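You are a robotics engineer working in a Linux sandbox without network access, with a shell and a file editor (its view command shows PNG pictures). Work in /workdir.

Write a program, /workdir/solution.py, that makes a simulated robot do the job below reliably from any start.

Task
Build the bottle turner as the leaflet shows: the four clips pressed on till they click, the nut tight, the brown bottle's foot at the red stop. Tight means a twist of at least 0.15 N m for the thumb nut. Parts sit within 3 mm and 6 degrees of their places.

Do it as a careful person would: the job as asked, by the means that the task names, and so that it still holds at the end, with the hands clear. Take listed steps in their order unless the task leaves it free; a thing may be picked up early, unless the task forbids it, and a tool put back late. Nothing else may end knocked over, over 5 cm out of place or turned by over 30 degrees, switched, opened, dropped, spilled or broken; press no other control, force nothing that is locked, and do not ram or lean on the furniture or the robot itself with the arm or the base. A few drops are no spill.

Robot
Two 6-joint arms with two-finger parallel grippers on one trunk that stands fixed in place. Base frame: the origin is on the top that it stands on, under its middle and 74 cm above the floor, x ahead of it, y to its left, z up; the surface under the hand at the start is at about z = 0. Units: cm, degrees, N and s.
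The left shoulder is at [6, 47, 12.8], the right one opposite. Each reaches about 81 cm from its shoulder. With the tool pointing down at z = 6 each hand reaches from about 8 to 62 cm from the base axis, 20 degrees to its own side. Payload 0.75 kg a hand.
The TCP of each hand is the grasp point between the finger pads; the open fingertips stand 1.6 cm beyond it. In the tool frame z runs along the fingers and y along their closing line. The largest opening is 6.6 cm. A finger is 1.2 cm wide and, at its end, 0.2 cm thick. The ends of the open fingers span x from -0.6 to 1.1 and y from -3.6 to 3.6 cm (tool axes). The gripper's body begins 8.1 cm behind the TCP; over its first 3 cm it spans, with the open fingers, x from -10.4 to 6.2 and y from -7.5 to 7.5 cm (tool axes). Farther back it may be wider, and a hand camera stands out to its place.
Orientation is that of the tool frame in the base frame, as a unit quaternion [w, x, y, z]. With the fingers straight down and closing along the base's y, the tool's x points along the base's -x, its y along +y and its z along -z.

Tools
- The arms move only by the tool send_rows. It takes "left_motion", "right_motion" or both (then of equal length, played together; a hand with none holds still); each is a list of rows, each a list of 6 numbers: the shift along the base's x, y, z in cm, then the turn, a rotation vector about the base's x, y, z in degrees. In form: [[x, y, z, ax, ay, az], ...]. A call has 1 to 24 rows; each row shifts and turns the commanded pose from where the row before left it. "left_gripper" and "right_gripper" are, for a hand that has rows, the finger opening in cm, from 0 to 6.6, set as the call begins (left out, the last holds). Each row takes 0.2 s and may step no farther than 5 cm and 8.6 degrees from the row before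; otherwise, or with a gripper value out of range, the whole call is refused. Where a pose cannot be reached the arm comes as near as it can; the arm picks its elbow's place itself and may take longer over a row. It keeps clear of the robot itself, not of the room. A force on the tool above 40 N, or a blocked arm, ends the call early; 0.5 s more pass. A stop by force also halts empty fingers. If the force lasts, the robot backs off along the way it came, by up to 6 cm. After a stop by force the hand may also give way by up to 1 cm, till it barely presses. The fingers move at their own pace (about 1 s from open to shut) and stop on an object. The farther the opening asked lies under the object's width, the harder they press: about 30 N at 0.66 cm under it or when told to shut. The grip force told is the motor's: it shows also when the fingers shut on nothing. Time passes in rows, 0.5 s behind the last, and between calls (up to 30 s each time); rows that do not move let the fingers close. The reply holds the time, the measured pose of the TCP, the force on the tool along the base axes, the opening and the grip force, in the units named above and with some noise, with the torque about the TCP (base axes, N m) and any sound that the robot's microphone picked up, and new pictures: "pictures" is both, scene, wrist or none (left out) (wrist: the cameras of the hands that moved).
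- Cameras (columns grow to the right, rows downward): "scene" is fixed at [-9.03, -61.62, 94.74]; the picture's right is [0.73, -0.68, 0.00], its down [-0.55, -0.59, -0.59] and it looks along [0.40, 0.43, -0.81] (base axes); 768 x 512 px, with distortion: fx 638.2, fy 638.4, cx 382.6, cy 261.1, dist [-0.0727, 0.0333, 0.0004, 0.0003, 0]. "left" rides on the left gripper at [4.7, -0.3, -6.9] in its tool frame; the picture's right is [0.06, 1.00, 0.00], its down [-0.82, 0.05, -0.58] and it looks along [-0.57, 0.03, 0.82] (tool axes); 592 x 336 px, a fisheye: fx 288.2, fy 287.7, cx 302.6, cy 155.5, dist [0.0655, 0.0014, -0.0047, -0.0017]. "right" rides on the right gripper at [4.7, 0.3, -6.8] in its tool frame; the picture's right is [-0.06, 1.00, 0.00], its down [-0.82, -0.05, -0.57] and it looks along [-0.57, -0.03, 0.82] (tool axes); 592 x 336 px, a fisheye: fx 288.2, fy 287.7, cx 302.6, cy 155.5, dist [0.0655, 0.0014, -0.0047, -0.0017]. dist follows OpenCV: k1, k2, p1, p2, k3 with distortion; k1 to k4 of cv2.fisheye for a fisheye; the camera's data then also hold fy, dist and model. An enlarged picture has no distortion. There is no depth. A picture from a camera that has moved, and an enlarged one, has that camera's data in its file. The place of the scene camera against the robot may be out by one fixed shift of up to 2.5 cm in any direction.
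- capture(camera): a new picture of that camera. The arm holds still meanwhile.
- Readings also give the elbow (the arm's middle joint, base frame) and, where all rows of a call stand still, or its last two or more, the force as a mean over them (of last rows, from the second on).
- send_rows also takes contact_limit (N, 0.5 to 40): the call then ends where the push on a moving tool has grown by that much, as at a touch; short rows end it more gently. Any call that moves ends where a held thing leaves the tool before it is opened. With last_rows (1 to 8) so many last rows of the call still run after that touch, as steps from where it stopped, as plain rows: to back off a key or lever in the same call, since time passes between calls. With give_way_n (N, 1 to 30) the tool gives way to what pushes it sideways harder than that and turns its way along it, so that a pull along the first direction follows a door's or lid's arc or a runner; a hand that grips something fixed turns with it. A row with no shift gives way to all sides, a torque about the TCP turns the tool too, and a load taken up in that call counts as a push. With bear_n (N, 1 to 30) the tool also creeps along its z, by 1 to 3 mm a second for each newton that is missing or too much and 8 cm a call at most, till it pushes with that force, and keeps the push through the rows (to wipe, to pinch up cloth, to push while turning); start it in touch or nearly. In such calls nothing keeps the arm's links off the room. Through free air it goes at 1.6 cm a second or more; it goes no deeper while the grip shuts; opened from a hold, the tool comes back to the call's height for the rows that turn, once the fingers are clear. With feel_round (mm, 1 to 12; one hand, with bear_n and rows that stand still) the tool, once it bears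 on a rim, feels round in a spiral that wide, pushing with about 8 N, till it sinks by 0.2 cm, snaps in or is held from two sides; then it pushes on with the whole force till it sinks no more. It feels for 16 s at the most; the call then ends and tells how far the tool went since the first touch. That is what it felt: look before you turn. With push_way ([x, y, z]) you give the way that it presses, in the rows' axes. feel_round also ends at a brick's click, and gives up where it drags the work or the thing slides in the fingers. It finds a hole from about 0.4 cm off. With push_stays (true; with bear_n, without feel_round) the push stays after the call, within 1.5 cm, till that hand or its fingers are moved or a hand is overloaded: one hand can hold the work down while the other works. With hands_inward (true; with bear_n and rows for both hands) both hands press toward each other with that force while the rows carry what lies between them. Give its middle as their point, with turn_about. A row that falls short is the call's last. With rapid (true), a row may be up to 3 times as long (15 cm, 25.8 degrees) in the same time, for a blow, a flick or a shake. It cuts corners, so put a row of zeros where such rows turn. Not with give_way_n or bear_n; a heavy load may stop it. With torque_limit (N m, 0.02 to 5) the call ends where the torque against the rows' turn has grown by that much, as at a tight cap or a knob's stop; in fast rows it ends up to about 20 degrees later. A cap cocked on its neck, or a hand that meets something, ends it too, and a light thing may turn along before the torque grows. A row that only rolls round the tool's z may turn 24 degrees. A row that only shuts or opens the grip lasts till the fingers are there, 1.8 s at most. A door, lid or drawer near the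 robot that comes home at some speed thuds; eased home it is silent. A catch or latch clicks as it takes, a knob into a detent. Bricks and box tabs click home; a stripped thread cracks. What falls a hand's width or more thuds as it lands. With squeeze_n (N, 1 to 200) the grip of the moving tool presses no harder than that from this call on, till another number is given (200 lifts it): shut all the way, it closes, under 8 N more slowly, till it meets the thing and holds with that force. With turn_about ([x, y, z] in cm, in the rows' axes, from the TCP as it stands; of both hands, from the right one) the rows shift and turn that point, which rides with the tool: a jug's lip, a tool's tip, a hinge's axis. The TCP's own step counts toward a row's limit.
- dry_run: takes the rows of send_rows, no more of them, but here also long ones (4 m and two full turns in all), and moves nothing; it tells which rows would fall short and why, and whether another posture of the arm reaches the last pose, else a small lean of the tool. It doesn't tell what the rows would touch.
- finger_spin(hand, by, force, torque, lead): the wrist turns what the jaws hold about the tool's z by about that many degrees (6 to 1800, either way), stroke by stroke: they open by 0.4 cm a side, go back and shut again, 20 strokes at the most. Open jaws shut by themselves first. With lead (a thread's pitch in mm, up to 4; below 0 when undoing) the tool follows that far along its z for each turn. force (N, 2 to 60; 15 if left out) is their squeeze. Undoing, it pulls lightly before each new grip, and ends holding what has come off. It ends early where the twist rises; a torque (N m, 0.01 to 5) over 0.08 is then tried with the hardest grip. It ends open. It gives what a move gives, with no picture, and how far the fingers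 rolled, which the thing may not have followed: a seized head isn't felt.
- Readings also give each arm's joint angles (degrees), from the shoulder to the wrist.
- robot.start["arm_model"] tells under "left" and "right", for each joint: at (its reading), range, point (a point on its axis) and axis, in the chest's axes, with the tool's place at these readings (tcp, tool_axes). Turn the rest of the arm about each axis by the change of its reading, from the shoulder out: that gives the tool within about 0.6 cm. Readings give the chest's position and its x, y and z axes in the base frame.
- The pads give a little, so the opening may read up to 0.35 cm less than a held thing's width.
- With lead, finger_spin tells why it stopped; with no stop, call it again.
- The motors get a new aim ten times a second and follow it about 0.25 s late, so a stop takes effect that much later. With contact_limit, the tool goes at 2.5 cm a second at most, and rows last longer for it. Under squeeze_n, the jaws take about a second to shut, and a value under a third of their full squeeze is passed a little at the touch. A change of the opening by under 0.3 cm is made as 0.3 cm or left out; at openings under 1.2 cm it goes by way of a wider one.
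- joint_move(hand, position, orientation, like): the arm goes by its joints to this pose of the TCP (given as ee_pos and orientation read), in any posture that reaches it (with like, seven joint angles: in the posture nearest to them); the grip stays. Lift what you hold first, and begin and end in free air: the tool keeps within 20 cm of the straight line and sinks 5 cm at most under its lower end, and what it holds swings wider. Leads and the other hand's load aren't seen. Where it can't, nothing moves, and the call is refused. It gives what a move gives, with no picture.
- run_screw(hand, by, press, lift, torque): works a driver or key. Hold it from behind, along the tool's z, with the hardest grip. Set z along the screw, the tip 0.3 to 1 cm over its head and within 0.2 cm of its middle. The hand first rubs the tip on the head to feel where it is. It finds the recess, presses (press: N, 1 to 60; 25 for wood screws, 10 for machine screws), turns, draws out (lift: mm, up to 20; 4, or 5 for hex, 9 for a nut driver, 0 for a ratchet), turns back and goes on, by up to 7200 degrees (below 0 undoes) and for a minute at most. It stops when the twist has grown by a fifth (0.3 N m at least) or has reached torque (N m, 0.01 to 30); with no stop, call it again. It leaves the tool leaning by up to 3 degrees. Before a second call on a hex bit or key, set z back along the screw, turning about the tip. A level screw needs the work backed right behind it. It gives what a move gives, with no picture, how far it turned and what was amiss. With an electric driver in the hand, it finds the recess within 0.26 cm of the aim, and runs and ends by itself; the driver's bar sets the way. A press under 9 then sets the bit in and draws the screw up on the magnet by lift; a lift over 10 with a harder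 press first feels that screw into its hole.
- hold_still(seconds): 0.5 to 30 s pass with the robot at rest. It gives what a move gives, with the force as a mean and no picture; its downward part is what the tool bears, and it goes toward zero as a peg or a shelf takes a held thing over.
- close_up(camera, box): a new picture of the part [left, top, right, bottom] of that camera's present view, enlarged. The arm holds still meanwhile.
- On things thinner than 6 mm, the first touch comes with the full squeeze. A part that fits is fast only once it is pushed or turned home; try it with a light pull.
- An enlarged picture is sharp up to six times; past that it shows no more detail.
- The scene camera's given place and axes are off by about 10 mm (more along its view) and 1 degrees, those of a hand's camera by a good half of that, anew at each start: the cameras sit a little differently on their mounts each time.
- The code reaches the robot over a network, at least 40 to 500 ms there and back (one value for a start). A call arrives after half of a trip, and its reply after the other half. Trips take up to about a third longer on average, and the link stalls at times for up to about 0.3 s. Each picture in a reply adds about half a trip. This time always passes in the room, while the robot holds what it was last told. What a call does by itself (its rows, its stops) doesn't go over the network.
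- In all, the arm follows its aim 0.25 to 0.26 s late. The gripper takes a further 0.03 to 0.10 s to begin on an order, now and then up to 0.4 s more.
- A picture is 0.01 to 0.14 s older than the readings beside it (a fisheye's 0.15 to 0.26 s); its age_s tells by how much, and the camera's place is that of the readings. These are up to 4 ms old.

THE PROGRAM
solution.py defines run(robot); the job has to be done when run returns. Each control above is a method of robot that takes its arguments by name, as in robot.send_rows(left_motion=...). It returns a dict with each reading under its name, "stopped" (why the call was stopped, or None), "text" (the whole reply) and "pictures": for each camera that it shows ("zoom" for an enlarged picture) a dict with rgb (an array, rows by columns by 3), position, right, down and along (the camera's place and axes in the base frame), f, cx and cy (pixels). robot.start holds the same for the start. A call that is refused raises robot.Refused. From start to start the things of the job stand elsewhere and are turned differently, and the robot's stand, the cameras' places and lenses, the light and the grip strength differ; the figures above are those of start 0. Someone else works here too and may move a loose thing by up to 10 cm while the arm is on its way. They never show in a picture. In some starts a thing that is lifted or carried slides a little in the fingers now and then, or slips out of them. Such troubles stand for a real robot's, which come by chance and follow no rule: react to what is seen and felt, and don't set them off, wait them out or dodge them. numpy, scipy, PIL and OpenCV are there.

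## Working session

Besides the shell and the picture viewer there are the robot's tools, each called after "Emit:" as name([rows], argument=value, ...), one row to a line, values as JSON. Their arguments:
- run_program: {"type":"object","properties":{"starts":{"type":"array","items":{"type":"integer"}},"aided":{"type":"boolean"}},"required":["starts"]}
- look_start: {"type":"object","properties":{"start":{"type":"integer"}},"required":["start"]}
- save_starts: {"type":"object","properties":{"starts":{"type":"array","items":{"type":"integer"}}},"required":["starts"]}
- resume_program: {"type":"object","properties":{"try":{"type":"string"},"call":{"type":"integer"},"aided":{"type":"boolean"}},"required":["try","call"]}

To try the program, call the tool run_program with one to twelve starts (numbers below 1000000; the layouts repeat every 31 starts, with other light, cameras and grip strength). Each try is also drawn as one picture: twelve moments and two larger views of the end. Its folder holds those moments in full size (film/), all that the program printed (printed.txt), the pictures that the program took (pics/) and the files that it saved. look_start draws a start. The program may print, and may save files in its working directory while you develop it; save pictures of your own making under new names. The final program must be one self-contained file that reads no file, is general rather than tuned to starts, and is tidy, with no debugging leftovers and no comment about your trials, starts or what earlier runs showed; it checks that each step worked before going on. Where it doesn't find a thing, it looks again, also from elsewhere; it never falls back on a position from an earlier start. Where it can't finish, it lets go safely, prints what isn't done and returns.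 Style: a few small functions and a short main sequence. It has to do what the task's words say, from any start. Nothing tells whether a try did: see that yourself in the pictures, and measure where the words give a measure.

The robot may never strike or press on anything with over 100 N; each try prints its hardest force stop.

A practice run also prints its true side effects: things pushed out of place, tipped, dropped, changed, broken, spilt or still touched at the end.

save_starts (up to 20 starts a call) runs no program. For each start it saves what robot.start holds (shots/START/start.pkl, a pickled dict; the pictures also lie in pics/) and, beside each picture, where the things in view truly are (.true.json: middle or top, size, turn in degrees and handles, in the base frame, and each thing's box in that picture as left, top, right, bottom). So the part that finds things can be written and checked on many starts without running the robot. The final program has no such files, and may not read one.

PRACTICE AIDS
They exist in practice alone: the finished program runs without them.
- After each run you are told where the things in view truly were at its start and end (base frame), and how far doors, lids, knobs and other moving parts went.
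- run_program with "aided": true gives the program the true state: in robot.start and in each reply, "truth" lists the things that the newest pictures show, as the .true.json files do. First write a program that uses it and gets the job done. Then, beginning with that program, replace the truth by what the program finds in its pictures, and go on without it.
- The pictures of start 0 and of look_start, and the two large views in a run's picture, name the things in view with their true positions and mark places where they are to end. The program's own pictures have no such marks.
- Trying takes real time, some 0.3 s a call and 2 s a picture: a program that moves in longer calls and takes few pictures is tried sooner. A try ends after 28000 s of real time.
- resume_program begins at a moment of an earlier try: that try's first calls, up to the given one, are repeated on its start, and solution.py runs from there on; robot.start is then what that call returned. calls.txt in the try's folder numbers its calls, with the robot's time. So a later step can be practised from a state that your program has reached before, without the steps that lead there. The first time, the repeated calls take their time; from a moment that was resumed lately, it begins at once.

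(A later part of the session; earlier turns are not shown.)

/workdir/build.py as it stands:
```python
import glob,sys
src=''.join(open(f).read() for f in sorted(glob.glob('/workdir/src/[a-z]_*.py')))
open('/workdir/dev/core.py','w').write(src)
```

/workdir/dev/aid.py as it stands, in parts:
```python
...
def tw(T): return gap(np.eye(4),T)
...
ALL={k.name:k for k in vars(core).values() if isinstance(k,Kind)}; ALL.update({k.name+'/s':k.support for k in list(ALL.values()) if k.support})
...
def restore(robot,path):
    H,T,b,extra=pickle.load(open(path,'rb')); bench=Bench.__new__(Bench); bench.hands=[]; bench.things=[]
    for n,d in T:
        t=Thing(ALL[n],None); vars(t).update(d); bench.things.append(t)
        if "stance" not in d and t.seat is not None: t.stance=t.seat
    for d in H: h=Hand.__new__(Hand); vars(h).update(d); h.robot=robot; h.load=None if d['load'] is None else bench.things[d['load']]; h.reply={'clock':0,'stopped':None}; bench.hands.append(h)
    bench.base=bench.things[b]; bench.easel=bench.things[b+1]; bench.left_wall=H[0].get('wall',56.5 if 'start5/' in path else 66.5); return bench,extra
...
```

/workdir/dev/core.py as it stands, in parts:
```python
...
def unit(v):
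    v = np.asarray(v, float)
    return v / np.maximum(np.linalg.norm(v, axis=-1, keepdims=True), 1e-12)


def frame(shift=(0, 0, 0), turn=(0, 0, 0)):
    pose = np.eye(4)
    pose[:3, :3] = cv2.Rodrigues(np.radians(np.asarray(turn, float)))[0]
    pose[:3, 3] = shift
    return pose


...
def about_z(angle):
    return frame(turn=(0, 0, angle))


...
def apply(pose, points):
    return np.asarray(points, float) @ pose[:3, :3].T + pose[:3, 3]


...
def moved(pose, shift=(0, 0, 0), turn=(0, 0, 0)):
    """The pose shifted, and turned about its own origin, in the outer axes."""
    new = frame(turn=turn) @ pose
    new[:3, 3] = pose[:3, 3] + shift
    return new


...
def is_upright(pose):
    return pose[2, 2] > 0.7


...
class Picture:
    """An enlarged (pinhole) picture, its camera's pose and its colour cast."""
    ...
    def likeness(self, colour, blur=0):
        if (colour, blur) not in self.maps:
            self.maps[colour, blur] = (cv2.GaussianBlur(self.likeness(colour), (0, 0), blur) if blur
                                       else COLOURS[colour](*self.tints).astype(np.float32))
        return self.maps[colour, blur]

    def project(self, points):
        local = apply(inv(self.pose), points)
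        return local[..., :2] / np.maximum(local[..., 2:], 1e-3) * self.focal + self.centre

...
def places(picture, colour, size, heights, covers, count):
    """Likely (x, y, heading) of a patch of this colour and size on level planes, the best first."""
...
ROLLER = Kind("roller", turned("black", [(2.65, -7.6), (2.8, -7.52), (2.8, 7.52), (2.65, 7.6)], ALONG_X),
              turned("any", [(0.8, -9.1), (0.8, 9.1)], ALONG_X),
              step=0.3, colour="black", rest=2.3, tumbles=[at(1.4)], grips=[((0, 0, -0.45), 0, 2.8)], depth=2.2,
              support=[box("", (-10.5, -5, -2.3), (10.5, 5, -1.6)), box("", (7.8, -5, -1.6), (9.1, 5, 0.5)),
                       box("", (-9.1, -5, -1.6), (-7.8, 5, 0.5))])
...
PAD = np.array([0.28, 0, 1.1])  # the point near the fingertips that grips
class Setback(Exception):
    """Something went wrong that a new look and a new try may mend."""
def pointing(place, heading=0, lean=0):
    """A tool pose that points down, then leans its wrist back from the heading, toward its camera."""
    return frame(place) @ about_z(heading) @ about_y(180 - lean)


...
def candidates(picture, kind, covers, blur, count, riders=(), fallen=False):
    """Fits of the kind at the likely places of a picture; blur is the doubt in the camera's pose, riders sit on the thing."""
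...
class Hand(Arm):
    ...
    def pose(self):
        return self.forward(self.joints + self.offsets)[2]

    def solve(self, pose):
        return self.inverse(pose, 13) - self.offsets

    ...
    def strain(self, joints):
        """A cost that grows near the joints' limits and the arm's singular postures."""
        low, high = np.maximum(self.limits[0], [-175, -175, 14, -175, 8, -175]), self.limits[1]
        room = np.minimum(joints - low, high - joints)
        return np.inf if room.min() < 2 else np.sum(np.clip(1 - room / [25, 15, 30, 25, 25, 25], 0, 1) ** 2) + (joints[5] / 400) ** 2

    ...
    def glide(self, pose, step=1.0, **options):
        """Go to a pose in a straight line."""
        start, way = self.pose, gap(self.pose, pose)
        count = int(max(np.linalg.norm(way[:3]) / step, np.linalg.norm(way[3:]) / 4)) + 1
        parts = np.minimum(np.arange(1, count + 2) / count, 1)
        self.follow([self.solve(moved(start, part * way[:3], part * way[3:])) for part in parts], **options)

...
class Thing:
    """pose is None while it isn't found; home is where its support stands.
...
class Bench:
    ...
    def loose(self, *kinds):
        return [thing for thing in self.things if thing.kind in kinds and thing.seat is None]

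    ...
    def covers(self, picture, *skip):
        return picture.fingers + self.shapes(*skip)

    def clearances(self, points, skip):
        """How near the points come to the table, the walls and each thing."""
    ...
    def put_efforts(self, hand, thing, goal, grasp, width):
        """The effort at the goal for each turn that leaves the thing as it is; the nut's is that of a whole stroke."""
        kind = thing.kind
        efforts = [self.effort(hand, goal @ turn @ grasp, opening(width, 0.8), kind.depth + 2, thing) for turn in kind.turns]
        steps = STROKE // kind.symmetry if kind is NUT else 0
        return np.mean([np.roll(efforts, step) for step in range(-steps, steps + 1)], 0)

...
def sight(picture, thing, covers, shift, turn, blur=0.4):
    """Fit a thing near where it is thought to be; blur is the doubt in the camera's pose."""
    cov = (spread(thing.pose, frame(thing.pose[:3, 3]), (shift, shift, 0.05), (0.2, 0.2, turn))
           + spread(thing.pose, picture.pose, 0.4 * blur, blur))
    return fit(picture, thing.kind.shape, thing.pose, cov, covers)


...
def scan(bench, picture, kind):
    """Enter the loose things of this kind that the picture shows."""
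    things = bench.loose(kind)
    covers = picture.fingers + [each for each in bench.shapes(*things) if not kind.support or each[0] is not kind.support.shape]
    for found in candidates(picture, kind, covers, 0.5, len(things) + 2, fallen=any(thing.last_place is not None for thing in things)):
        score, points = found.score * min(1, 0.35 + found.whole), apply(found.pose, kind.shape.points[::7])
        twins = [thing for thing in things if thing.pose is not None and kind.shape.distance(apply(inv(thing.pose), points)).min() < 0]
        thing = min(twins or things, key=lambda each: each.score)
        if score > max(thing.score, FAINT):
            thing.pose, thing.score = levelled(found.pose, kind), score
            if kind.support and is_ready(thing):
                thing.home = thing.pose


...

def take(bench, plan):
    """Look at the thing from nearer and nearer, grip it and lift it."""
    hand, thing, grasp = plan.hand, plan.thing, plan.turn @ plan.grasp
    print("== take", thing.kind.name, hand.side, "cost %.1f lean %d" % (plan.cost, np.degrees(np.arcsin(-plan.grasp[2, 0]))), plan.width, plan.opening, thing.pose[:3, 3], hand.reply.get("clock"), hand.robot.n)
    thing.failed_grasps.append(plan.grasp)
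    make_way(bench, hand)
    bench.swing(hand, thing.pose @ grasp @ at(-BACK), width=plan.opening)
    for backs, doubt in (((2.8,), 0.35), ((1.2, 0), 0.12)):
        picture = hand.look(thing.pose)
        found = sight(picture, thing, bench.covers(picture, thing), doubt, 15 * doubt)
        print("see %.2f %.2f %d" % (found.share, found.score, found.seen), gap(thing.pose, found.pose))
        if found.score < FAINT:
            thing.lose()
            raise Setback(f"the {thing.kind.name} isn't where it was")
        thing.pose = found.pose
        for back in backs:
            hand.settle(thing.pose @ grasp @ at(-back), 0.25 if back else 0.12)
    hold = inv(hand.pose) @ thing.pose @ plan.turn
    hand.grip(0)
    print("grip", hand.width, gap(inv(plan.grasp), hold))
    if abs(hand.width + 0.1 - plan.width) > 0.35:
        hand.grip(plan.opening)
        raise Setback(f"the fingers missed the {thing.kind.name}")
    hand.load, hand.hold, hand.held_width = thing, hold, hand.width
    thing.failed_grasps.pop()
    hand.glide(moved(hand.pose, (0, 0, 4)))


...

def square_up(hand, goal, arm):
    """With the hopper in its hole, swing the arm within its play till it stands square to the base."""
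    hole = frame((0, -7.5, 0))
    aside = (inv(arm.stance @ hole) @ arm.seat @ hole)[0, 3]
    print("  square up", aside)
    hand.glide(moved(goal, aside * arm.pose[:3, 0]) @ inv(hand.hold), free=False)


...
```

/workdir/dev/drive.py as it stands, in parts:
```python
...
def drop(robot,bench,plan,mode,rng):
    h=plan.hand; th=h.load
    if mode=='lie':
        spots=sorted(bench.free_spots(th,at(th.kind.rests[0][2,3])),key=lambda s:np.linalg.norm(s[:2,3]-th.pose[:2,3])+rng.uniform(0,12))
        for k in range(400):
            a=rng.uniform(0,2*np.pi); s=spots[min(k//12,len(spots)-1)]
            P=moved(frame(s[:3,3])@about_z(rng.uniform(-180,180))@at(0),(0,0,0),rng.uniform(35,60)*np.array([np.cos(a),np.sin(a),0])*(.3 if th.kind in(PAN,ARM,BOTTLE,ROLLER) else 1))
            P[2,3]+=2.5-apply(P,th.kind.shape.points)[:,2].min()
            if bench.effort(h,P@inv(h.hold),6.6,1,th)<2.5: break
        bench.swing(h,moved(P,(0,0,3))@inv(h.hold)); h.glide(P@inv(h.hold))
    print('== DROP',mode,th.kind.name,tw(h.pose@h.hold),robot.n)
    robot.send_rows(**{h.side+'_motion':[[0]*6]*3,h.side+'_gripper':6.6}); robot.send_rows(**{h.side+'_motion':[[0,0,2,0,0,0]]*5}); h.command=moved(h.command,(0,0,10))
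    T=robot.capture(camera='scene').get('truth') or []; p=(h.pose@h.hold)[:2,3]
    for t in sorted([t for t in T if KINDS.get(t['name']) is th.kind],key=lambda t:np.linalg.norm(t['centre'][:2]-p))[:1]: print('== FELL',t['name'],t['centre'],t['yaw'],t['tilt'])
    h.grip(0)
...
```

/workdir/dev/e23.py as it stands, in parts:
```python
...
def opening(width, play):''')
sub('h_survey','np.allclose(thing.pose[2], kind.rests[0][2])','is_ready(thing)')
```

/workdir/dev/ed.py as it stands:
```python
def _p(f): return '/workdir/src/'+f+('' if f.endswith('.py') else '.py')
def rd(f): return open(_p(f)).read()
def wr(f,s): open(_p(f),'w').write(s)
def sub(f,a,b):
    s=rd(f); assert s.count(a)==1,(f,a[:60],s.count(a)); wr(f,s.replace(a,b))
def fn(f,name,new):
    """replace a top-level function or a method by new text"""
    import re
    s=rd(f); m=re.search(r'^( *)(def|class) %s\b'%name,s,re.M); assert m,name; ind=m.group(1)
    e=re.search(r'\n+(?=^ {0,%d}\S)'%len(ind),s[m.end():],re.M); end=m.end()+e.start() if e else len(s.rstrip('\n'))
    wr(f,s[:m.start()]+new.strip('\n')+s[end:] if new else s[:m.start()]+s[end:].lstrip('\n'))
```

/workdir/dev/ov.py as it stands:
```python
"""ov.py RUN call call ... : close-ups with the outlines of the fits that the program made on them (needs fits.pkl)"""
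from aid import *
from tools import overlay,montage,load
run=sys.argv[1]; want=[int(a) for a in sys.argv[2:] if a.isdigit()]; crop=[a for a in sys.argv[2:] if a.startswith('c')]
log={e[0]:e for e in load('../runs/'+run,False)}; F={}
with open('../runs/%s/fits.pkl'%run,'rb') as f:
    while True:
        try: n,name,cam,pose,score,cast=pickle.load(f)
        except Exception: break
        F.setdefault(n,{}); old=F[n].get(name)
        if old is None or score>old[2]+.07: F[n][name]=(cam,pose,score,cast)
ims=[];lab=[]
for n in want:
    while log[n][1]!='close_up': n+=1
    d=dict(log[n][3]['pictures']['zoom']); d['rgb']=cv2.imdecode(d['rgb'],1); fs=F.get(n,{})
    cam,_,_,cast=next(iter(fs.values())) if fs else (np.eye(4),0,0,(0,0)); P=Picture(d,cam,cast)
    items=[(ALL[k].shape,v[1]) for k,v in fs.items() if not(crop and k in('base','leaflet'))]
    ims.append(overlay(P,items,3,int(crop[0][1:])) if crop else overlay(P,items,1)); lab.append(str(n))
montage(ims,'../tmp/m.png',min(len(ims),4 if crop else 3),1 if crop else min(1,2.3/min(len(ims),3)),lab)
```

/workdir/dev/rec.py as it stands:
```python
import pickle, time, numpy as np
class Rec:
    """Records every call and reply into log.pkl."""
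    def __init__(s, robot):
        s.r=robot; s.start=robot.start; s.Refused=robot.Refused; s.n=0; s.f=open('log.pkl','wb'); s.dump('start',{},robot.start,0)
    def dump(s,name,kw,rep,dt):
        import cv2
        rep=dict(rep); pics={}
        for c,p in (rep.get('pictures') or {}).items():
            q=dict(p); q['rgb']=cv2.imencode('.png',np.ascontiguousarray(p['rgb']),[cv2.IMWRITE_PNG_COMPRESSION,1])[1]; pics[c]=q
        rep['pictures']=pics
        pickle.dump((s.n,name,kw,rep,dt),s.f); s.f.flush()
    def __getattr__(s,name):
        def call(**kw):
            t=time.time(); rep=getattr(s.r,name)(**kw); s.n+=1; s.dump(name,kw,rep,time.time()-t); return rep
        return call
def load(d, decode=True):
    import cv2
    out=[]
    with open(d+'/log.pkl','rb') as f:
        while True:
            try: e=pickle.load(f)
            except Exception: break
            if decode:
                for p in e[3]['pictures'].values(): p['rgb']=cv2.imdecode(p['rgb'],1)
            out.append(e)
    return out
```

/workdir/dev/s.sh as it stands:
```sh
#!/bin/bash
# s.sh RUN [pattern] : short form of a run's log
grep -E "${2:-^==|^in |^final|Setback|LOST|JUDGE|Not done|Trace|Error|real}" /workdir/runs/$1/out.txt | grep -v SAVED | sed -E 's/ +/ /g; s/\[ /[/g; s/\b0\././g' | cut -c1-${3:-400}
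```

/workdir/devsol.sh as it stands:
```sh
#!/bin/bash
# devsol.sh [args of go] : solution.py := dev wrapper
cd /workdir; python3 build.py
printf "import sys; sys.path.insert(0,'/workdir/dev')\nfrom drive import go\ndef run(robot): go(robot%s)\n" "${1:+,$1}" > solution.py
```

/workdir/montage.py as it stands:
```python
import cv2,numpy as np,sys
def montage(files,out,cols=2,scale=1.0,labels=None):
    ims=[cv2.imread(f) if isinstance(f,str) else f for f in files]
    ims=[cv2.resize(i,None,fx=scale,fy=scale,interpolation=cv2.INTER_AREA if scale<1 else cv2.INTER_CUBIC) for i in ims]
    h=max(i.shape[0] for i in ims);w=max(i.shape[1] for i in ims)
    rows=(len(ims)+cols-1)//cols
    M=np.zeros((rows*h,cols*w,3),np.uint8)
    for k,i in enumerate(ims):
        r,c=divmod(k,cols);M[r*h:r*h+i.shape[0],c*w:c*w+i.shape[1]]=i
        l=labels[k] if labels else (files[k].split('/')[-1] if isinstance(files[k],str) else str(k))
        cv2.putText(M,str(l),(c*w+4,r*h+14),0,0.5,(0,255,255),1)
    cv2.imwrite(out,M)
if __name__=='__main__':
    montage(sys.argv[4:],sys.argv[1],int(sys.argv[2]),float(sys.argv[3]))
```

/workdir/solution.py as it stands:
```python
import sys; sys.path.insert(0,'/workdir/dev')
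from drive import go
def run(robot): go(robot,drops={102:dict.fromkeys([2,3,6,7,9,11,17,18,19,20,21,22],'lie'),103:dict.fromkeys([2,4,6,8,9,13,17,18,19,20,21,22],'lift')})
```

View /workdir/tmp/m.png

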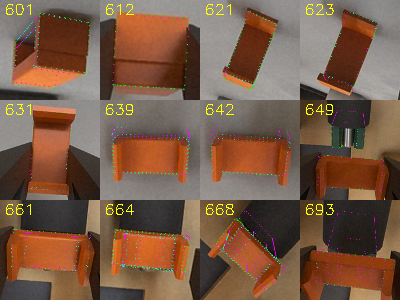

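```bash
cd /workdir/dev; cat > r1.py <<'EOF'
"""r1.py RUN KIND call... : scores of all rests near the program's fit"""
from aid import *
from tools import load
def pictures(run):
    log={e[0]:e for e in load('../runs/'+run,False)}; F={}
    with open('../runs/%s/fits.pkl'%run,'rb') as f:
        while True:
            try: n,name,cam,pose,score,cast=pickle.load(f)
            except Exception: break
            F.setdefault(n,[]).append((name,cam,pose,score,cast))
    def get(n):
        while log[n][1]!='close_up': n+=1
        d=dict(log[n][3]['pictures']['zoom']); d['rgb']=cv2.imdecode(d['rgb'],1); _,cam,_,_,cast=F[n][0]; P=Picture(d,cam,cast); P.fingers=[]
        return n,P,F[n]
    return get
if __name__=='__main__':
    get=pictures(sys.argv[1]); kind=ALL[sys.argv[2]]; spot=None
    for a in sys.argv[3:]:
        if ',' in a: spot=np.array(eval(a)); continue
        n,P,F=get(int(a)); out={}
        for f in candidates(P,kind,[],.5,4,fallen=True):
            c=apply(f.pose,(kind.shape.low+kind.shape.high)/2)
            if np.linalg.norm(c[:2]-spot)<2:
                k=int(np.argmin([abs(abs(r[2,:3])*[1,1,0]+r[2,:3]*[0,0,1]-abs(f.pose[2,:3])*[1,1,0]-f.pose[2,:3]*[0,0,1]).sum() for r in kind.rests])); out[k]=max(out.get(k,(0,)),(round(f.score,2),round(f.share,2)))
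        print(n,'dist %.0f'%np.linalg.norm(P.pose[:3,3]-[*spot,0]),'elev %.0f'%np.degrees(np.arcsin(unit(P.pose[:3,3]-[*spot,0])[2])),{k:tuple(map(float,v)) for k,v in sorted(out.items())})
EOF
grep -n close_up ../runs/043_start103/calls.txt | cut -d: -f1 | awk '$1>380 && $1<412 || $1>498&&$1<512 || $1>564&&$1<596' | tr '\n' ' '; python3 r1.py 043_start103 clip 14.3,24.6 388 390 400 504 568 570 580 582 595 599 601 16,18 621 623 639 642
```

```text
382 385 388 390 402 405 407 506 510 569 571 582 584 595 388 dist 15 elev 61 {3: (0.38, 0.4)}
390 dist 12 elev 56 {0: (0.62, 0.8), 1: (0.59, 0.71), 2: (0.36, 0.41)}
402 dist 27 elev 89 {3: (0.7, 0.77)}
506 dist 30 elev 63 {3: (0.43, 0.42)}
569 dist 15 elev 22 {0: (0.75, 0.96), 1: (0.71, 0.97), 2: (0.59, 0.71), 3: (0.38, 0.39)}
571 dist 12 elev 19 {0: (0.71, 0.94), 1: (0.69, 0.96), 2: (0.59, 0.73), 3: (0.36, 0.4)}
582 dist 15 elev 75 {0: (0.71, 0.89), 1: (0.48, 0.56), 2: (0.56, 0.7), 3: (0.47, 0.56)}
582 dist 15 elev 75 {0: (0.71, 0.89), 1: (0.48, 0.56), 2: (0.56, 0.7), 3: (0.47, 0.56)}
595 dist 27 elev 88 {3: (0.68, 0.77)}
599 dist 15 elev 22 {0: (0.75, 0.98), 1: (0.7, 0.98), 2: (0.6, 0.72), 3: (0.38, 0.41)}
601 dist 12 elev 18 {0: (0.72, 0.94), 1: (0.7, 0.96), 2: (0.59, 0.73), 3: (0.35, 0.36)}
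621 dist 16 elev 21 {0: (0.56, 0.74), 1: (0.58, 0.75), 2: (0.56, 0.72), 3: (0.86, 0.97)}
623 dist 12 elev 19 {0: (0.55, 0.68), 1: (0.54, 0.72), 2: (0.52, 0.68), 3: (0.82, 0.97)}
639 dist 15 elev 75 {0: (0.44, 0.49), 1: (0.41, 0.41), 2: (0.69, 0.76), 3: (0.32, 0.31)}
642 dist 12 elev 70 {0: (0.46, 0.58), 1: (0.54, 0.72), 2: (0.66, 0.83), 3: (0.29, 0.27)}
```

```bash
cd /workdir/dev; cat > e25.py <<'EOF'
from ed import *
sub('i_work','''        thing.pose = found.pose
        for back in backs:''','''        thing.pose = found.pose
        if thing.last_place is not None:
            recheck(bench, picture, thing, found.score)
        for back in backs:''')
sub('i_work','''def take(bench, plan):''','''def recheck(bench, picture, thing, score):
    """See from close by whether a thing that fell lies otherwise than it seemed."""
    pose, thing.score = thing.pose, score + 0.05
    scan(bench, picture, thing.kind)
    if thing.pose is not pose:
        raise Setback(f"the {thing.kind.name} lies otherwise than it seemed")


def take(bench, plan):''')
sub('h_survey','''        score, points = found.score * min(1, 0.35 + found.whole), apply(found.pose, kind.shape.points[::7])
''','''        score = found.score * min(1, 0.35 + found.whole) - 0.03 * (not is_upright(found.pose))
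        points = apply(found.pose, kind.shape.points[::7])
''')
fn('i_work','square_up','''def square_up(hand, goal, arm):
    """With the hopper in its hole, swing the arm square to the base; leave the hopper against the way the post leans."""
    hole = frame((0, -7.5, 0))
    aside = (inv(arm.stance @ hole) @ arm.seat @ hole)[0, 3]
    print("  square up", aside)
    hand.glide(moved(goal, arm.pose[:3, :2] @ [aside + 0.06, 0.15]) @ inv(hand.hold), free=False)
''')
EOF
python3 e25.py; cd ..; sed -i "s/spots=sorted(bench.free_spots(th,at(th.kind.rests\[0\]\[2,3\])),key=lambda s:/spots=sorted(bench.free_spots(th,at(th.kind.rests[0][2,3])),key=lambda s:30*(s[0,3]<20)+/" dev/drive.py
./devsol.sh "drops={104:dict.fromkeys([7,9,17,18,20],'lie'),105:dict.fromkeys([19,21,22],'lie'),106:dict.fromkeys([9,11,17,18,19,20,21,22],'lift'),107:dict.fromkeys([6,9,11,13,15,22],'lie')}"
```

```text
(no output)
```

Emit:
run_program(starts=[104,105,106,107], aided=true)

```text
start 104: the program ran to its end; ended at 533 s after 283 calls; force stops 0; side effects: none; picture: runs/044_start104/film.png
truly, at the start (base frame, cm): turner base middle [32.4, -8.8, 2.3], turned -86.0 degrees; bearing block middle [18.4, 37.7, 2.5], turned -64.0 degrees; bearing block middle [29.6, 26.9, 2.5], turned -97.0 degrees; bearing block middle [30.9, 23.4, 2.5], turned -117.0 degrees; bearing block middle [41.7, 11.6, 2.5], turned -104.0 degrees; roller middle [49.8, 27.2, 2.3], turned -94.0 degrees; roller middle [56.1, 26.7, 2.3], turned -94.0 degrees; small brown bottle middle [55.2, -43.2, 3.7], turned -62.0 degrees; stop peg middle [36.7, -37.4, 4.7], turned 89.0 degrees; hopper post middle [36.6, -44.1, 7.2], turned -91.0 degrees; hopper arm middle [27.2, -33.1, 0.6],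 turned 171.0 degrees; sand hopper middle [36.4, -51.9, 3.7], turned 89.0 degrees; catch pan middle [18.5, -26.7, 1.5], turned -84.0 degrees; bearing clip middle [29.9, 36.3, 0.7], turned -110.0 degrees; bearing clip middle [15.3, 29.1, 0.7], turned -74.0 degrees; bearing clip middle [17.8, 25.4, 0.7], turned -105.0 degrees
truly, at the end (base frame, cm): turner base middle [32.4, -8.8, 2.3], turned -86.0 degrees; bearing block middle [26.8, 4.2, 3.7], turned -86.0 degrees; bearing block middle [28.0, -12.5, 3.7], turned -86.0 degrees; bearing block middle [32.0, 4.6, 3.7], turned -86.0 degrees; bearing block middle [33.2, -12.2, 3.7], turned -86.0 degrees; roller middle [12.5, 2.6, 1.4], turned -134.0 degrees; roller middle [32.6, -3.9, 5.4], turned 94.0 degrees; small brown bottle middle [55.2, -43.2, 3.7], turned -62.0 degrees; stop peg middle [29.6, 2.0, 5.4], turned 103.0 degrees; hopper post middle [36.5, -44.1, 7.2], turned -91.0 degrees; hopper arm middle [27.2, -33.1, 0.6], turned 171.0 degrees; sand hopper middle [36.4, -51.9, 3.7], turned 89.0 degrees; catch pan middle [18.5, -26.7, 1.5], turned -84.0 degrees; bearing clip middle [29.9, 36.3, 0.7], turned -110.0 degrees; bearing clip middle [15.3, 29.1, 0.7], turned -74.0 degrees; bearing clip middle [17.8, 25.4, 0.7], turned -105.0 degrees

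start 105: the program ran to its end; ended at 1395 s after 688 calls; force stops 0; side effects: none; picture: runs/044_start105/film.png
truly, at the start (base frame, cm): turner base middle [32.5, 5.6, 2.3], turned -84.0 degrees; bearing block middle [18.1, 34.1, 2.5], turned -77.0 degrees; bearing block middle [18.2, 27.2, 2.5], turned -125.0 degrees; bearing block middle [35.6, 38.2, 2.5], turned -76.0 degrees; bearing block middle [43.9, 25.1, 2.5], turned -78.0 degrees; roller middle [43.8, 39.2, 2.3], turned -88.0 degrees; roller middle [50.2, 39.5, 2.3], turned -88.0 degrees; small brown bottle middle [54.3, -32.3, 3.7], turned -73.0 degrees; stop peg middle [36.4, -22.3, 4.7], turned 79.0 degrees; hopper post middle [35.1, -28.9, 7.2], turned -101.0 degrees; hopper arm middle [26.2, -29.0, 0.6], turned 179.0 degrees; sand hopper middle [33.7, -36.6, 3.7], turned 79.0 degrees; catch pan middle [15.0, -20.4, 1.5], turned -98.0 degrees; bearing clip middle [35.7, 44.9, 0.7], turned -84.0 degrees; bearing clip middle [33.5, 26.3, 0.7], turned -86.0 degrees; bearing clip middle [22.9, 33.0, 0.7], turned -86.0 degrees
truly, at the end (base frame, cm): turner base middle [32.5, 5.6, 2.3], turned -84.0 degrees; bearing block middle [33.5, 2.3, 3.7], turned -84.0 degrees; bearing block middle [31.7, 19.0, 3.7], turned -84.0 degrees; bearing block middle [28.2, 1.7, 3.7], turned -84.0 degrees; bearing block middle [26.4, 18.4, 3.7], turned 96.0 degrees; roller middle [32.7, 10.6, 5.4], turned -84.0 degrees; roller middle [27.3, 9.9, 5.4], turned -84.0 degrees; small brown bottle middle [30.5, 5.5, 8.6], turned -84.0 degrees; stop peg middle [29.3, 16.4, 5.4], turned 176.0 degrees; hopper post middle [38.7, -1.6, 7.9], turned -84.0 degrees; hopper arm middle [34.8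, -2.0, 13.0], turned -84.0 degrees; sand hopper middle [33.6, -36.7, 3.7], turned 79.0 degrees; catch pan middle [31.6, -4.5, 2.7], turned -84.0 degrees; bearing clip middle [33.7, 2.3, 6.0], turned 96.0 degrees; bearing clip middle [31.7, 19.0, 6.0], turned -83.0 degrees; bearing clip middle [28.2, 1.7, 6.0], turned -83.0 degrees

start 106: the program ran to its end; ended at 2037 s after 1002 calls; force stops 0; side effects: none; picture: runs/044_start106/film.png
truly, at the start (base frame, cm): turner base middle [32.4, 6.8, 2.3], turned -109.0 degrees; bearing block middle [38.1, 34.1, 2.5], turned -79.0 degrees; bearing block middle [19.3, 42.2, 2.5], turned -120.0 degrees; bearing block middle [35.8, 26.8, 2.5], turned -91.0 degrees; bearing block middle [36.0, 30.2, 2.5], turned -80.0 degrees; roller middle [44.9, 37.2, 2.3], turned -90.0 degrees; roller middle [51.3, 37.3, 2.3], turned -90.0 degrees; small brown bottle middle [56.2, -32.0, 3.7], turned -112.0 degrees; stop peg middle [36.5, -22.4, 4.7], turned 84.0 degrees; hopper post middle [35.8, -29.1, 7.2], turned -96.0 degrees; hopper arm middle [13.2, -25.0, 0.6], turned 168.0 degrees; sand hopper middle [34.9, -36.8, 3.7], turned 84.0 degrees; catch pan middle [25.9, -22.1, 1.5], turned -70.0 degrees; bearing clip middle [27.5, 50.7, 0.7], turned -128.0 degrees; bearing clip middle [24.6, 43.2, 0.7], turned -63.0 degrees; bearing clip middle [30.1, 35.4, 0.7], turned -68.0 degrees
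truly, at the end (base frame, cm): turner base middle [32.4, 6.8, 2.3], turned -109.0 degrees; bearing block middle [37.4, 19.3, 3.7], turned -109.0 degrees; bearing block middle [32.3, 21.0, 3.8], turned -109.0 degrees; bearing block middle [32.0, 3.4, 3.8], turned -109.0 degrees; bearing block middle [26.9, 5.1, 3.8], turned -109.0 degrees; roller middle [34.8, 11.2, 5.4], turned -109.0 degrees; roller middle [29.4, 13.0, 5.4], turned 71.0 degrees; small brown bottle middle [30.6, 7.7, 8.6], turned -109.0 degrees; hopper post middle [35.1, -2.3, 7.9], turned -109.0 degrees; hopper arm middle [31.3, -1.0, 13.3], turned -109.0 degrees; sand hopper middle [27.9, 0.2, 14.5], turned 141.0 degrees; catch pan middle [27.4, -2.0, 2.7], turned -109.0 degrees; bearing clip middle [32.1, 21.1, 6.1], turned -109.0 degrees; bearing clip middle [37.5, 19.2, 6.0], turned 71.0 degrees; bearing clip middle [26.7, 5.2, 6.1], turned -109.0 degrees; bearing clip middle [32.2, 3.3, 6.1], turned -108.0 degrees

start 107: the program ran to its end; ended at 1622 s after 567 calls; force stops 0; side effects: none; picture: runs/044_start107/film.png
truly, at the start (base frame, cm): turner base middle [34.2, 4.1, 2.3], turned -115.0 degrees; bearing block middle [18.6, 44.1, 2.5], turned -96.0 degrees; bearing block middle [22.3, 36.6, 2.5], turned -90.0 degrees; bearing block middle [30.3, 36.4, 2.5], turned -59.0 degrees; bearing block middle [31.6, 30.6, 2.5], turned -86.0 degrees; roller middle [39.5, 37.8, 2.3], turned -77.0 degrees; roller middle [45.8, 39.3, 2.3], turned -77.0 degrees; small brown bottle middle [54.2, -32.6, 3.7], turned -92.0 degrees; stop peg middle [35.8, -26.8, 4.7], turned 92.0 degrees; hopper post middle [36.0, -33.5, 7.2], turned -88.0 degrees; hopper arm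 middle [24.2, -27.5, 0.6], turned 150.0 degrees; sand hopper middle [36.2, -41.3, 3.7], turned 92.0 degrees; catch pan middle [14.9, -13.4, 1.5], turned -77.0 degrees; bearing clip middle [24.6, 49.4, 0.7], turned -84.0 degrees; bearing clip middle [25.6, 43.6, 0.7], turned -82.0 degrees; bearing clip middle [33.9, 24.7, 0.7], turned -92.0 degrees
truly, at the end (base frame, cm): turner base middle [34.2, 4.1, 2.3], turned -115.0 degrees; bearing block middle [35.7, 18.2, 3.7], turned -115.0 degrees; bearing block middle [28.6, 2.9, 3.7], turned -115.0 degrees; bearing block middle [40.4, 15.9, 3.7], turned -115.0 degrees; bearing block middle [33.3, 0.7, 3.7], turned -115.0 degrees; roller middle [36.8, 8.1, 5.4], turned -115.0 degrees; roller middle [32.1, 10.5, 5.4], turned -115.0 degrees; small brown bottle middle [54.2, -32.6, 3.7], turned -92.0 degrees; stop peg middle [37.0, 14.9, 5.4], turned 163.0 degrees; hopper post middle [36.0, -33.5, 7.2], turned -88.0 degrees; hopper arm middle [24.2, -27.5, 0.6], turned 150.0 degrees; sand hopper middle [36.2, -41.3, 3.7], turned 92.0 degrees; catch pan middle [14.9, -13.4, 1.5], turned -77.0 degrees; bearing clip middle [40.4, 15.9, 6.0], turned -115.0 degrees; bearing clip middle [25.0, 38.4, 0.7], turned 52.0 degrees; bearing clip middle [35.7, 18.2, 6.0], turned -117.0 degrees
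```

```bash
cd /workdir; for s in 104 105 106 107; do echo "--- $s"; dev/s.sh 044_start$s "^== (DROP|FELL|set)|Setback|LOST|JUDGE|Not done|Trace|Error|real" 330 | grep -v "slipped out" | sed -E 's/bloc [^;]*; //g'| uniq -c | sed -E 's/^ +1 //' ; done
```

```text
--- 104
== DROP lie roller [15.91 .1 4.7 -14.02 9.67 -134.41] 214
== FELL roller [12.5, 2.6, 1.4] -134.0 152
LOST roller [15.94 .08 12.6 ] None 
      8 Setback: no roller is found within reach.
Not done: no roller is found within reach. Still to fit: bottle, hopper, hopper post, hopper arm, thumb nut, catch pan, roller, clip, clip, clip, clip
JUDGE(mm) 15 roll -78,-145,-40 y42 t152 !!; roll 1,-1,0 y0 t11; bott 360,223,-50 y24 t0 !!; peg 0,-0,0 t0; post 277,-39,-7 y-5 t0 !!; arm 161,-85,-128 y-13 t0 !!; hopp 355,30,-109 t0 !!; pan 69,-131,-12 y2 t0 !!; clip -318,1,-54 y-24 t0 !!; clip -256,-9
real 407 s
--- 105
== set down clip [24. 27. .]
== DROP lie bottle [16.05 -17.96 6.28 -14.07 -3.17 -15.63] 537
== FELL small brown bottle [16.1, -20.1, 2.9] -13.0 37
LOST bottle [16.04 -18.14 15.02] None 
== DROP lie thumb nut [24.06 -35.99 3.64 -39.37 -32.29 2.16] 639
LOST thumb nut [23.88 -36.58 13.27] None 
Setback: the thumb nut lies otherwise than it seemed.
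Setback: no thumb nut is found within reach.
Setback: the thumb nut lies otherwise than it seemed.
Setback: no thumb nut is found within reach.
Setback: the thumb nut lies otherwise than it seemed.
Setback: no thumb nut is found within reach.
Setback: the thumb nut lies otherwise than it seemed.
Not done: the thumb nut lies otherwise than it seemed. Still to fit: hopper, thumb nut
JUDGE(mm) 15 roll 0,1,0 y0 t12; roll 2,-1,0 y0 t32; bott -1,0,-1 y0 t39; peg -1,-1,0 t0; post 0,-1,0 y0 t1; arm -0,-2,-4 y0 t7 !!; hopp 344,-13,-109 t0 !!; pan -0,0,0 y0 t0; clip 0,2,-0 y0 t3; clip -0,0,-0 y1 t1; clip 0,-1,-0 y1 t1
real 1126 s
--- 106
== DROP lift clip [15.3 27.87 4.05 -.2 -.7 -95.66] 281
== FELL bearing clip [30.1, 35.4, .7] -68.0 0
LOST clip [15.56 27.47 14.09] None 
== DROP lift clip [30.41 35.44 3.84 .2 -.1 -68.24] 342
== FELL bearing clip [30.2, 35.5, .7] -69.0 0
LOST clip [30.72 35.23 13.93] None heard: snap
      2 Setback: the clip lies otherwise than it seemed.
== DROP lift catch pan [25.83 -22.18 3.59 -.02 .48 109.2 ] 503
== FELL catch pan [25.9, -22.3, 1.5] -70.0 0
LOST catch pan [26.07 -21.77 13.78] None heard: snap
== DROP lift hopper post [35.93 -28.91 4.25 .12 -.02 83.05] 554
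== FELL hopper post [35.8, -29.1, 7.2] -96.0 0
LOST hopper post [36.29 -28.73 14.47] None 
== DROP lift bottle [56.39 -31.95 7.4 -.61 -.24 -112.37] 636
== FELL small brown bottle [56.2, -32.0, 3.7] -111.0 1
LOST bottle [56.82 -31.86 18.22] None 
== DROP lift hopper arm [12.55 -28.59 4.46 .13 .38 167.14] 699
== FELL hopper arm [13.2, -25.1, .6] 167.0 0
LOST hopper arm [12.63 -28.38 14.64] None 
== DROP lift thumb nut [33.91 -49.24 4.09 -.43 -.56 2.23] 778
LOST thumb nut [34.35 -49.27 14.37] None 
== DROP lift hopper [35.44 -36.67 4.92 .19 -1.05 20.9 ] 958
== FELL sand hopper [35.2, -36.8, 3.7] 91.0 0
LOST hopper [35.69 -36.68 15.19] None 
JUDGE(mm) 15 roll 1,2,0 y0 t9; roll 1,-3,0 y0 t15; bott -2,0,-1 y0 t4; peg -1,-0,0 t0; post -1,0,0 y0 t1; arm -1,-2,-1 y0 t1; hopp -1,-1,-1 t1; pan -1,1,0 y0 t0; clip -0,-3,0 y0 t4 !!; clip 0,2,-0 y0 t2; clip -0,-3,0 y0 t4
real 1569 s
--- 107
== DROP lie stop peg [31.98 -18.2 2.9 -60.85 10.29 160.86] 187
== FELL stop peg [28.9, -18.0, .9] -102.0 88
LOST stop peg [31.87 -18.27 11.44] None 
== set down stop peg [16. -27. .7]
== DROP lie clip [23.99 18.1 3.01 -35.28 -38.09 -86.75] 327
== FELL bearing clip [33.9, 24.7, .7] -92.0 0
LOST clip [23.98 18.33 11.61] None 
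== DROP lie clip [23.98 35.98 3.62 -38.3 25.91 -100.13] 388
== FELL bearing clip [25.0, 38.4, .7] 52.0 180
LOST clip [23.7 36.3 12.6] None heard: snap
== DROP lie clip [23.97 26.95 3.4 2.04 42.51 -69.39] 450
== FELL bearing clip [25.0, 38.4, .7] 52.0 180
LOST clip [23.75 27.05 12.51] None heard: snap
== set down clip [16. 18. 1.45]
== set down clip [16. 18. .]
Setback: the clip lies otherwise than it seemed.
Setback: the clip isn't where it was.
Setback: the clip lies otherwise than it seemed.
Setback: the clip isn't where it was.
Setback: the clip lies otherwise than it seemed.
Setback: the clip isn't where it was.
Setback: the clip lies otherwise than it seemed.
Not done: the clip lies otherwise than it seemed. Still to fit: bottle, hopper, hopper post, hopper arm, thumb nut, catch pan, clip, clip
JUDGE(mm) 15 roll 3,1,0 y0 t11; roll 1,-0,0 y0 t11; bott 249,356,-50 y23 t0 !!; peg 0,-0,0 t0; post 255,120,-7 y27 t0 !!; arm 251,26,-128 y-5 t0 !!; hopp 325,230,-109 t0 !!; pan 140,-81,-12 y38 t0 !!; clip 1,0,-0 y0 t0; clip -138,-182,-54 y-13 t180 !!; clip
real 1347 s
```

```bash
cd /workdir; F='s/ +/ /g; s/\[ /[/g; s/\b0\././g'; awk '/DROP lie thumb/{f=1} f' runs/044_start105/out.txt | sed -E "$F" | cut -c1-120 | sed -n 3,16p; echo; awk '/DROP lie clip .*450/{f=1} f' runs/044_start107/out.txt | sed -E "$F" | grep -E "^(==|see|scan|Set|grip)" | cut -c1-120 | sed -n 3,50p;  awk '/DROP lie roller/{f=1} f' runs/044_start104/out.txt | sed -E "$F" | grep -E "^(==|see|scan|Set|grip)" | cut -c1-120 | sed -n 3,14p
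```

```text
Setback: the thumb nut slipped out of the fingers.
scan 0 right 66.5 [72]
== take thumb nut right cost 3.6 lean -35 2.5 4.1 [22.95 -35.96 1.28] 1123.7 648
see 1.00 .76 200 [.2 -.38 -.06 .09 .15 -.15]
Setback: the thumb nut lies otherwise than it seemed.
Setback: no thumb nut is found within reach.
scan 0 right 66.5 [66]
== take thumb nut right cost 3.6 lean -35 2.5 4.1 [22.95 -36.02 1.28] 1196.3 658
see .99 .76 202 [.24 -.33 -.06 .08 .14 -.43]
Setback: the thumb nut lies otherwise than it seemed.
Setback: no thumb nut is found within reach.
scan 0 right 66.5 [67]
== take thumb nut right cost 3.6 lean -35 2.5 4.1 [23. -35.99 1.28] 1267.4 668
see .97 .76 200 [.16 -.37 -.04 .06 .13 -.67]

Setback: the clip slipped out of the fingers.
scan 0 left 67.0 [94, 94]
== take clip left cost 2.6 lean -54 1.4 3.0 [24.33 24.43 1.4 ] 1068.7 458
see .92 .79 197 [.39 .56 .05 .05 -.16 .57]
see .83 .70 214 [-. -.03 .04 -.01 -.12 .04]
grip 1.33 [.06 .05 .08 -.11 .11 -.15]
== set down clip [16. 18. 1.45]
== take clip left cost 3.2 lean -30 1.4 3.9 [16. 18. 1.45] 1170.6 478
see .96 .76 243 [.21 -.35 .15 -.17 .17 -. ]
see .84 .66 296 [-. .07 -.01 .01 .06 .65]
grip 1.29 [-. -.03 -.03 .09 . .02]
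== set down clip [16. 18. .]
== take clip left cost 1.0 lean 0 2.9 4.5 [16. 18. .] 1276.1 498
see .60 .57 255 [-.01 -.04 .14 .04 -.12 .28]
Setback: the clip lies otherwise than it seemed.
== take clip left cost 1.5 lean -6 1.4 3.0 [49.4 20.66 . ] 1295.2 502
see .00 .05 192 [. .06 -. .01 -. 1.43]
Setback: the clip isn't where it was.
scan 0 left 67.0 [94, 0]
scan 1 left 67.0 [94, 0]
scan 2 left 67.0 [94, 76]
== take clip left cost 1.0 lean 0 2.9 4.5 [15.85 17.71 . ] 1369.6 518
see .63 .59 258 [.14 .27 .13 .11 -.16 -.45]
Setback: the clip lies otherwise than it seemed.
== take clip left cost 1.6 lean -6 1.4 3.0 [49.59 20.8 . ] 1402.2 522
see .00 .02 186 [.03 .06 -. .01 -.01 .14]
Setback: the clip isn't where it was.
scan 0 left 67.0 [94, 0]
scan 1 left 67.0 [94, 0]
scan 2 left 67.0 [94, 75]
== take clip left cost 1.0 lean 0 2.9 4.5 [15.83 17.7 . ] 1477.4 538
see .61 .58 257 [.16 .28 .14 .14 -.18 .18]
Setback: the clip lies otherwise than it seemed.
== take clip left cost 1.6 lean -6 1.4 3.0 [49.59 20.82 . ] 1506.8 542
see .00 .02 188 [-.01 .1 -. .02 . .12]
Setback: the clip isn't where it was.
scan 0 left 67.0 [94, 0]
scan 1 left 67.0 [94, 0]
scan 2 left 67.0 [94, 74]
== take clip left cost 1.0 lean 0 2.9 4.5 [15.78 17.75 . ] 1582.0 558
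see .66 .59 252 [.2 .22 .13 .1 -.18 -.82]
Setback: the clip lies otherwise than it seemed.
Setback: the roller slipped out of the fingers.
scan 0 left 56.99 [77, 89]
== take roller left cost .6 lean 12 2.8 4.4 [56.37 26.56 2.3 ] 425.8 222
see 1.00 .99 609 [-.06 .21 -.15 .01 .02 -.02]
see 1.00 .99 679 [.02 .03 -.01 -.06 -. -.01]
grip 2.67 [.02 -.03 .01 .08 .07 .17]
== insert roller effort .0 233
== SAVED 256 8 mount 479.8 388.0
Setback: no roller is found within reach.
scan 2 left 56.99 [79]
Setback: no roller is found within reach.
scan 2 left 56.99 [78]
```

```bash
cd /workdir/dev; python3 ov.py 044_start107 457 461 464 473 481 484 491 501 c130; cp ../tmp/m.png ../tmp/m1.png; python3 ov.py 044_start105 647 651 657 661 c130;  python3 -c "
import cv2,numpy as np
a,b=cv2.imread('../tmp/m1.png'),cv2.imread('../tmp/m.png'); w=max(a.shape[1],b.shape[1]); p=lambda x:np.pad(x,((0,0),(0,w-x.shape[1]),(0,0)))
cv2.imwrite('../tmp/m.png',cv2.resize(np.r_[p(a),p(b)],None,fx=1.6,fy=1.6))"; python3 r1.py 044_start107 clip 24.5,24.8 461 464 16,18 481 484 501 521
```

```text
462 dist 16 elev 22 {0: (0.78, 0.91), 1: (0.73, 0.91), 2: (0.8, 0.92), 3: (0.43, 0.53)}
464 dist 12 elev 19 {0: (0.69, 0.78), 1: (0.66, 0.78), 2: (0.69, 0.83), 3: (0.34, 0.33)}
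482 dist 16 elev 22 {0: (0.61, 0.78), 1: (0.58, 0.77), 2: (0.6, 0.76), 3: (0.76, 0.96)}
484 dist 13 elev 20 {0: (0.61, 0.78), 1: (0.58, 0.76), 2: (0.59, 0.75), 3: (0.66, 0.88)}
501 dist 15 elev 76 {}
521 dist 15 elev 75 {}
```

View /workdir/tmp/m.png

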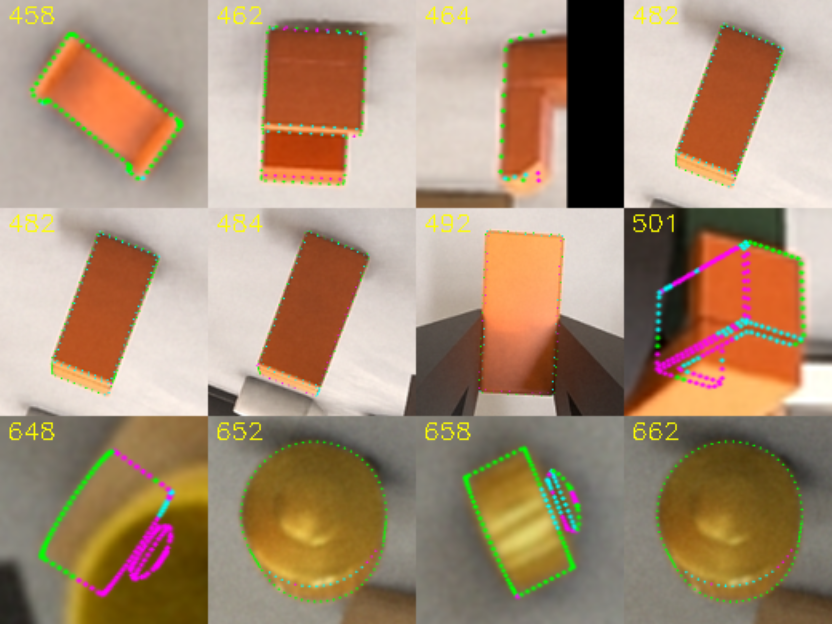

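```bash
cd /workdir/dev; python3 - <<'EOF'
from r1 import *
get=pictures('044_start107'); n,P,F=get(501)
print([(f[0],tw(f[2])[[0,1,2]],round(f[3],2)) for f in F][:3])
print(places(P,'orange',np.array([1.4,2.9]),np.array([.7]),[],6))
im=np.r_[P.data['rgb'][...,::-1]]; L=(P.likeness('orange')*255).astype('uint8'); cv2.imwrite('../tmp/m.png',cv2.resize(np.concatenate([im,np.dstack([L]*3)],1),None,fx=.7,fy=.7))
print(P.cast,[t[int(P.project(np.array([16,18,1.4]))[1]),int(P.project(np.array([16,18,1.4]))[0])] for t in P.tints])
EOF
```

```text
[('clip', array([15.99, 17.96,  0.14]), np.float64(0.57)), ('clip', array([15.99, 17.96,  0.13]), np.float64(0.57)), ('clip', array([15.99, 17.96,  0.13]), np.float64(0.55))]
[(np.float64(50.25), np.float64(20.0), 0), (np.float64(58.25), np.float64(16.25), 0), (np.float64(54.25), np.float64(17.0), 0), (np.float64(46.75), np.float64(19.75), 0), (np.float64(16.0), np.float64(18.0), 0), (np.float64(36.75), np.float64(17.0), 0)]
[ 0.05 -0.04] [np.float32(0.21791506), np.float32(-0.3183508), np.float32(5.2984242)]
```

View /workdir/tmp/m.png

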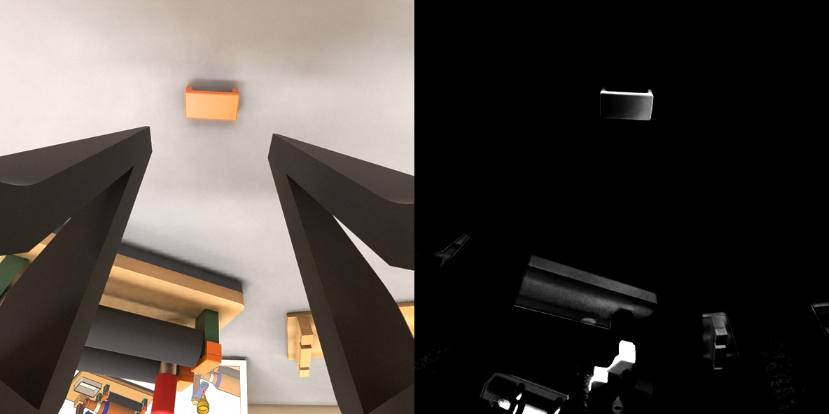

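```bash
cd /workdir; python3 - <<'EOF'
import glob,re,collections,numpy as np
S=collections.defaultdict(list); Fi=collections.defaultdict(list)
for f in glob.glob('runs/03[68]*/out.txt')+glob.glob('runs/04[34]*/out.txt'):
    k=None
    for l in open(f):
        m=re.match(r'== (take|insert) (.*?) (left|right|effort)',l)
        if m: k=m.group(2)
        if l.startswith('see '): S[k].append(float(l.split()[2]))
        if l.startswith('final '): Fi[k].append(float(l.split()[2]))
for k in S: print('%-14s see'%k,len(S[k]),np.percentile(S[k],[0,3,10,50]).round(2),' final',np.percentile(Fi[k],[0,3,10,50]).round(2))
EOF
```

```text
bearing block  see 223 [0.38 0.68 0.73 0.82]  final [0.64 0.66 0.68 0.73]
stop peg       see 58 [0.7  0.71 0.72 0.78]  final [0.72 0.72 0.73 0.76]
roller         see 106 [0.79 0.84 0.91 0.98]  final [0.76 0.78 0.82 0.96]
clip           see 271 [0.   0.43 0.58 0.64]  final [0.24 0.52 0.58 0.66]
catch pan      see 44 [0.62 0.71 0.75 0.82]  final [0.78 0.78 0.79 0.82]
hopper post    see 42 [0.57 0.6  0.64 0.77]  final [0.76 0.78 0.8  0.82]
bottle         see 46 [0.55 0.58 0.62 0.7 ]  final [0.49 0.5  0.51 0.58]
hopper arm     see 46 [0.91 0.93 0.94 0.97]  final [0.9  0.91 0.91 0.94]
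thumb nut      see 60 [0.   0.03 0.59 0.76]  final [0.4  0.41 0.44 0.66]
hopper         see 36 [0.86 0.87 0.87 0.9 ]  final [0.63 0.64 0.66 0.84]
```

```bash
cd /workdir/dev; cat > e26.py <<'EOF'
from ed import *
fn('i_work','recheck','''def recheck(picture, thing, covers, score):
    """See from close by whether a thing that fell lies another way up than it seemed."""
    kind, pose = thing.kind, thing.pose
    middle, level = (kind.shape.low + kind.shape.high) / 2, pose[:2, np.argmin(abs(pose[2, :3]))]
    for rest, turn in product(kind.rests, range(0, 360, 90)):
        guess = about_z(np.degrees(np.arctan2(level[1], level[0])) + turn) @ rest
        guess = moved(guess, (apply(pose, middle) - apply(guess, middle)) * [1, 1, 0])
        if guess[:3, 2] @ pose[:3, 2] < 0.7:
            found = sight(picture, Thing(kind, guess), covers, 0.35, 5)
            if found.score > score + 0.04:
                thing.pose, score = found.pose, found.score
    if thing.pose is not pose:
        raise Setback(f"the {kind.name} lies otherwise than it seemed")
''')
sub('i_work','recheck(bench, picture, thing, found.score)','recheck(picture, thing, bench.covers(picture, thing), found.score)')
EOF
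python3 e26.py; cd ..; python3 build.py; cd dev; python3 - <<'EOF'
from aid import *
bench,_=restore(None,'../runs/044_start104/state_256.pkl'); th=bench.loose(ROLLER)[0]; print(tw(th.pose),th.score,th.home is None)
goal=bench.base.pose@frame((-5,-4.6,5.4))
for h in bench.hands:
  for lean in (-30,0,30):
    for turn in ROLLER.turns:
        g=pointing((0,0,-.45),0,lean)@frame(-PAD); P=th.pose@turn@g; j=h.solve(P)
        print(h.side,lean,j.round(0),'%.1f'%h.strain(j),bench.clearances(h.points(j,4.4),th).round(1),bench.put_efforts(h,th,goal,g,2.8).round(1))
EOF
```

```text
[12.65  2.54  1.4   0.    0.   46.13] 0.7654735067785099 False
left -30 [-68.  32.  98. -43.  44. -82.] 0.0 [ 0.3 39.3 18.4  2.4  3.5  2.4  0.2 -0.3] [inf inf]
left -30 [-90.  53.  60.  18.  90.  43.] 0.0 [ 0.3 50.8 27.7 -3.5 -0.3] [inf inf]
left 0 [ -81.   38.   82.   -2.   61. -123.] 0.1 [ 0.5 43.6 21.5  2.1  3.9 -0.2] [0.6 1. ]
left 0 [-81.  38.  81.  -2.  61.  57.] 0.0 [ 0.5 47.6 21.8 -0.7 -0.2] [0.6 1. ]
left 30 [ -90.   53.   61.   18.   90. -137.] 0.1 [ 0.3 47.9 27.4 -3.1 -0.3] [inf inf]
left 30 [-69.  32.  97. -42.  45.  97.] 0.1 [ 0.3 42.3 18.4  0.2  3.3  2.7  3.8 -0.3] [inf inf]
right -30 [ 76.  72.  23.  15. 111.  33.] 0.8 [ 0.3 39.3 37.9  2.4  3.5  2.4  0.2 -0.3] [0.4 inf]
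right -30 [  91.   36.   91.  -37.   36. -106.] 0.1 [ 0.3 50.8 50.2 -3.5 -0.3] [0.4 inf]
right 0 [82. 47. 65. -0. 68. 37.] 0.0 [ 0.5 43.6 42.4  2.1  3.9 -0.2] [0.4 0. ]
right 0 [  83.   46.   67.   -0.   67. -142.] 0.1 [ 0.5 47.6 46.8 -0.7 -0.2] [0.4 0. ]
right 30 [ 91.  36.  90. -37.  37.  73.] 0.0 [ 0.3 47.9 46.8 -3.1 -0.3] [inf 0.1]
right 30 [  76.   70.   26.   15.  109. -147.] 0.7 [ 0.3 42.3 41.1  0.2  3.3  2.7  3.8 -0.3] [inf 0.1]
```

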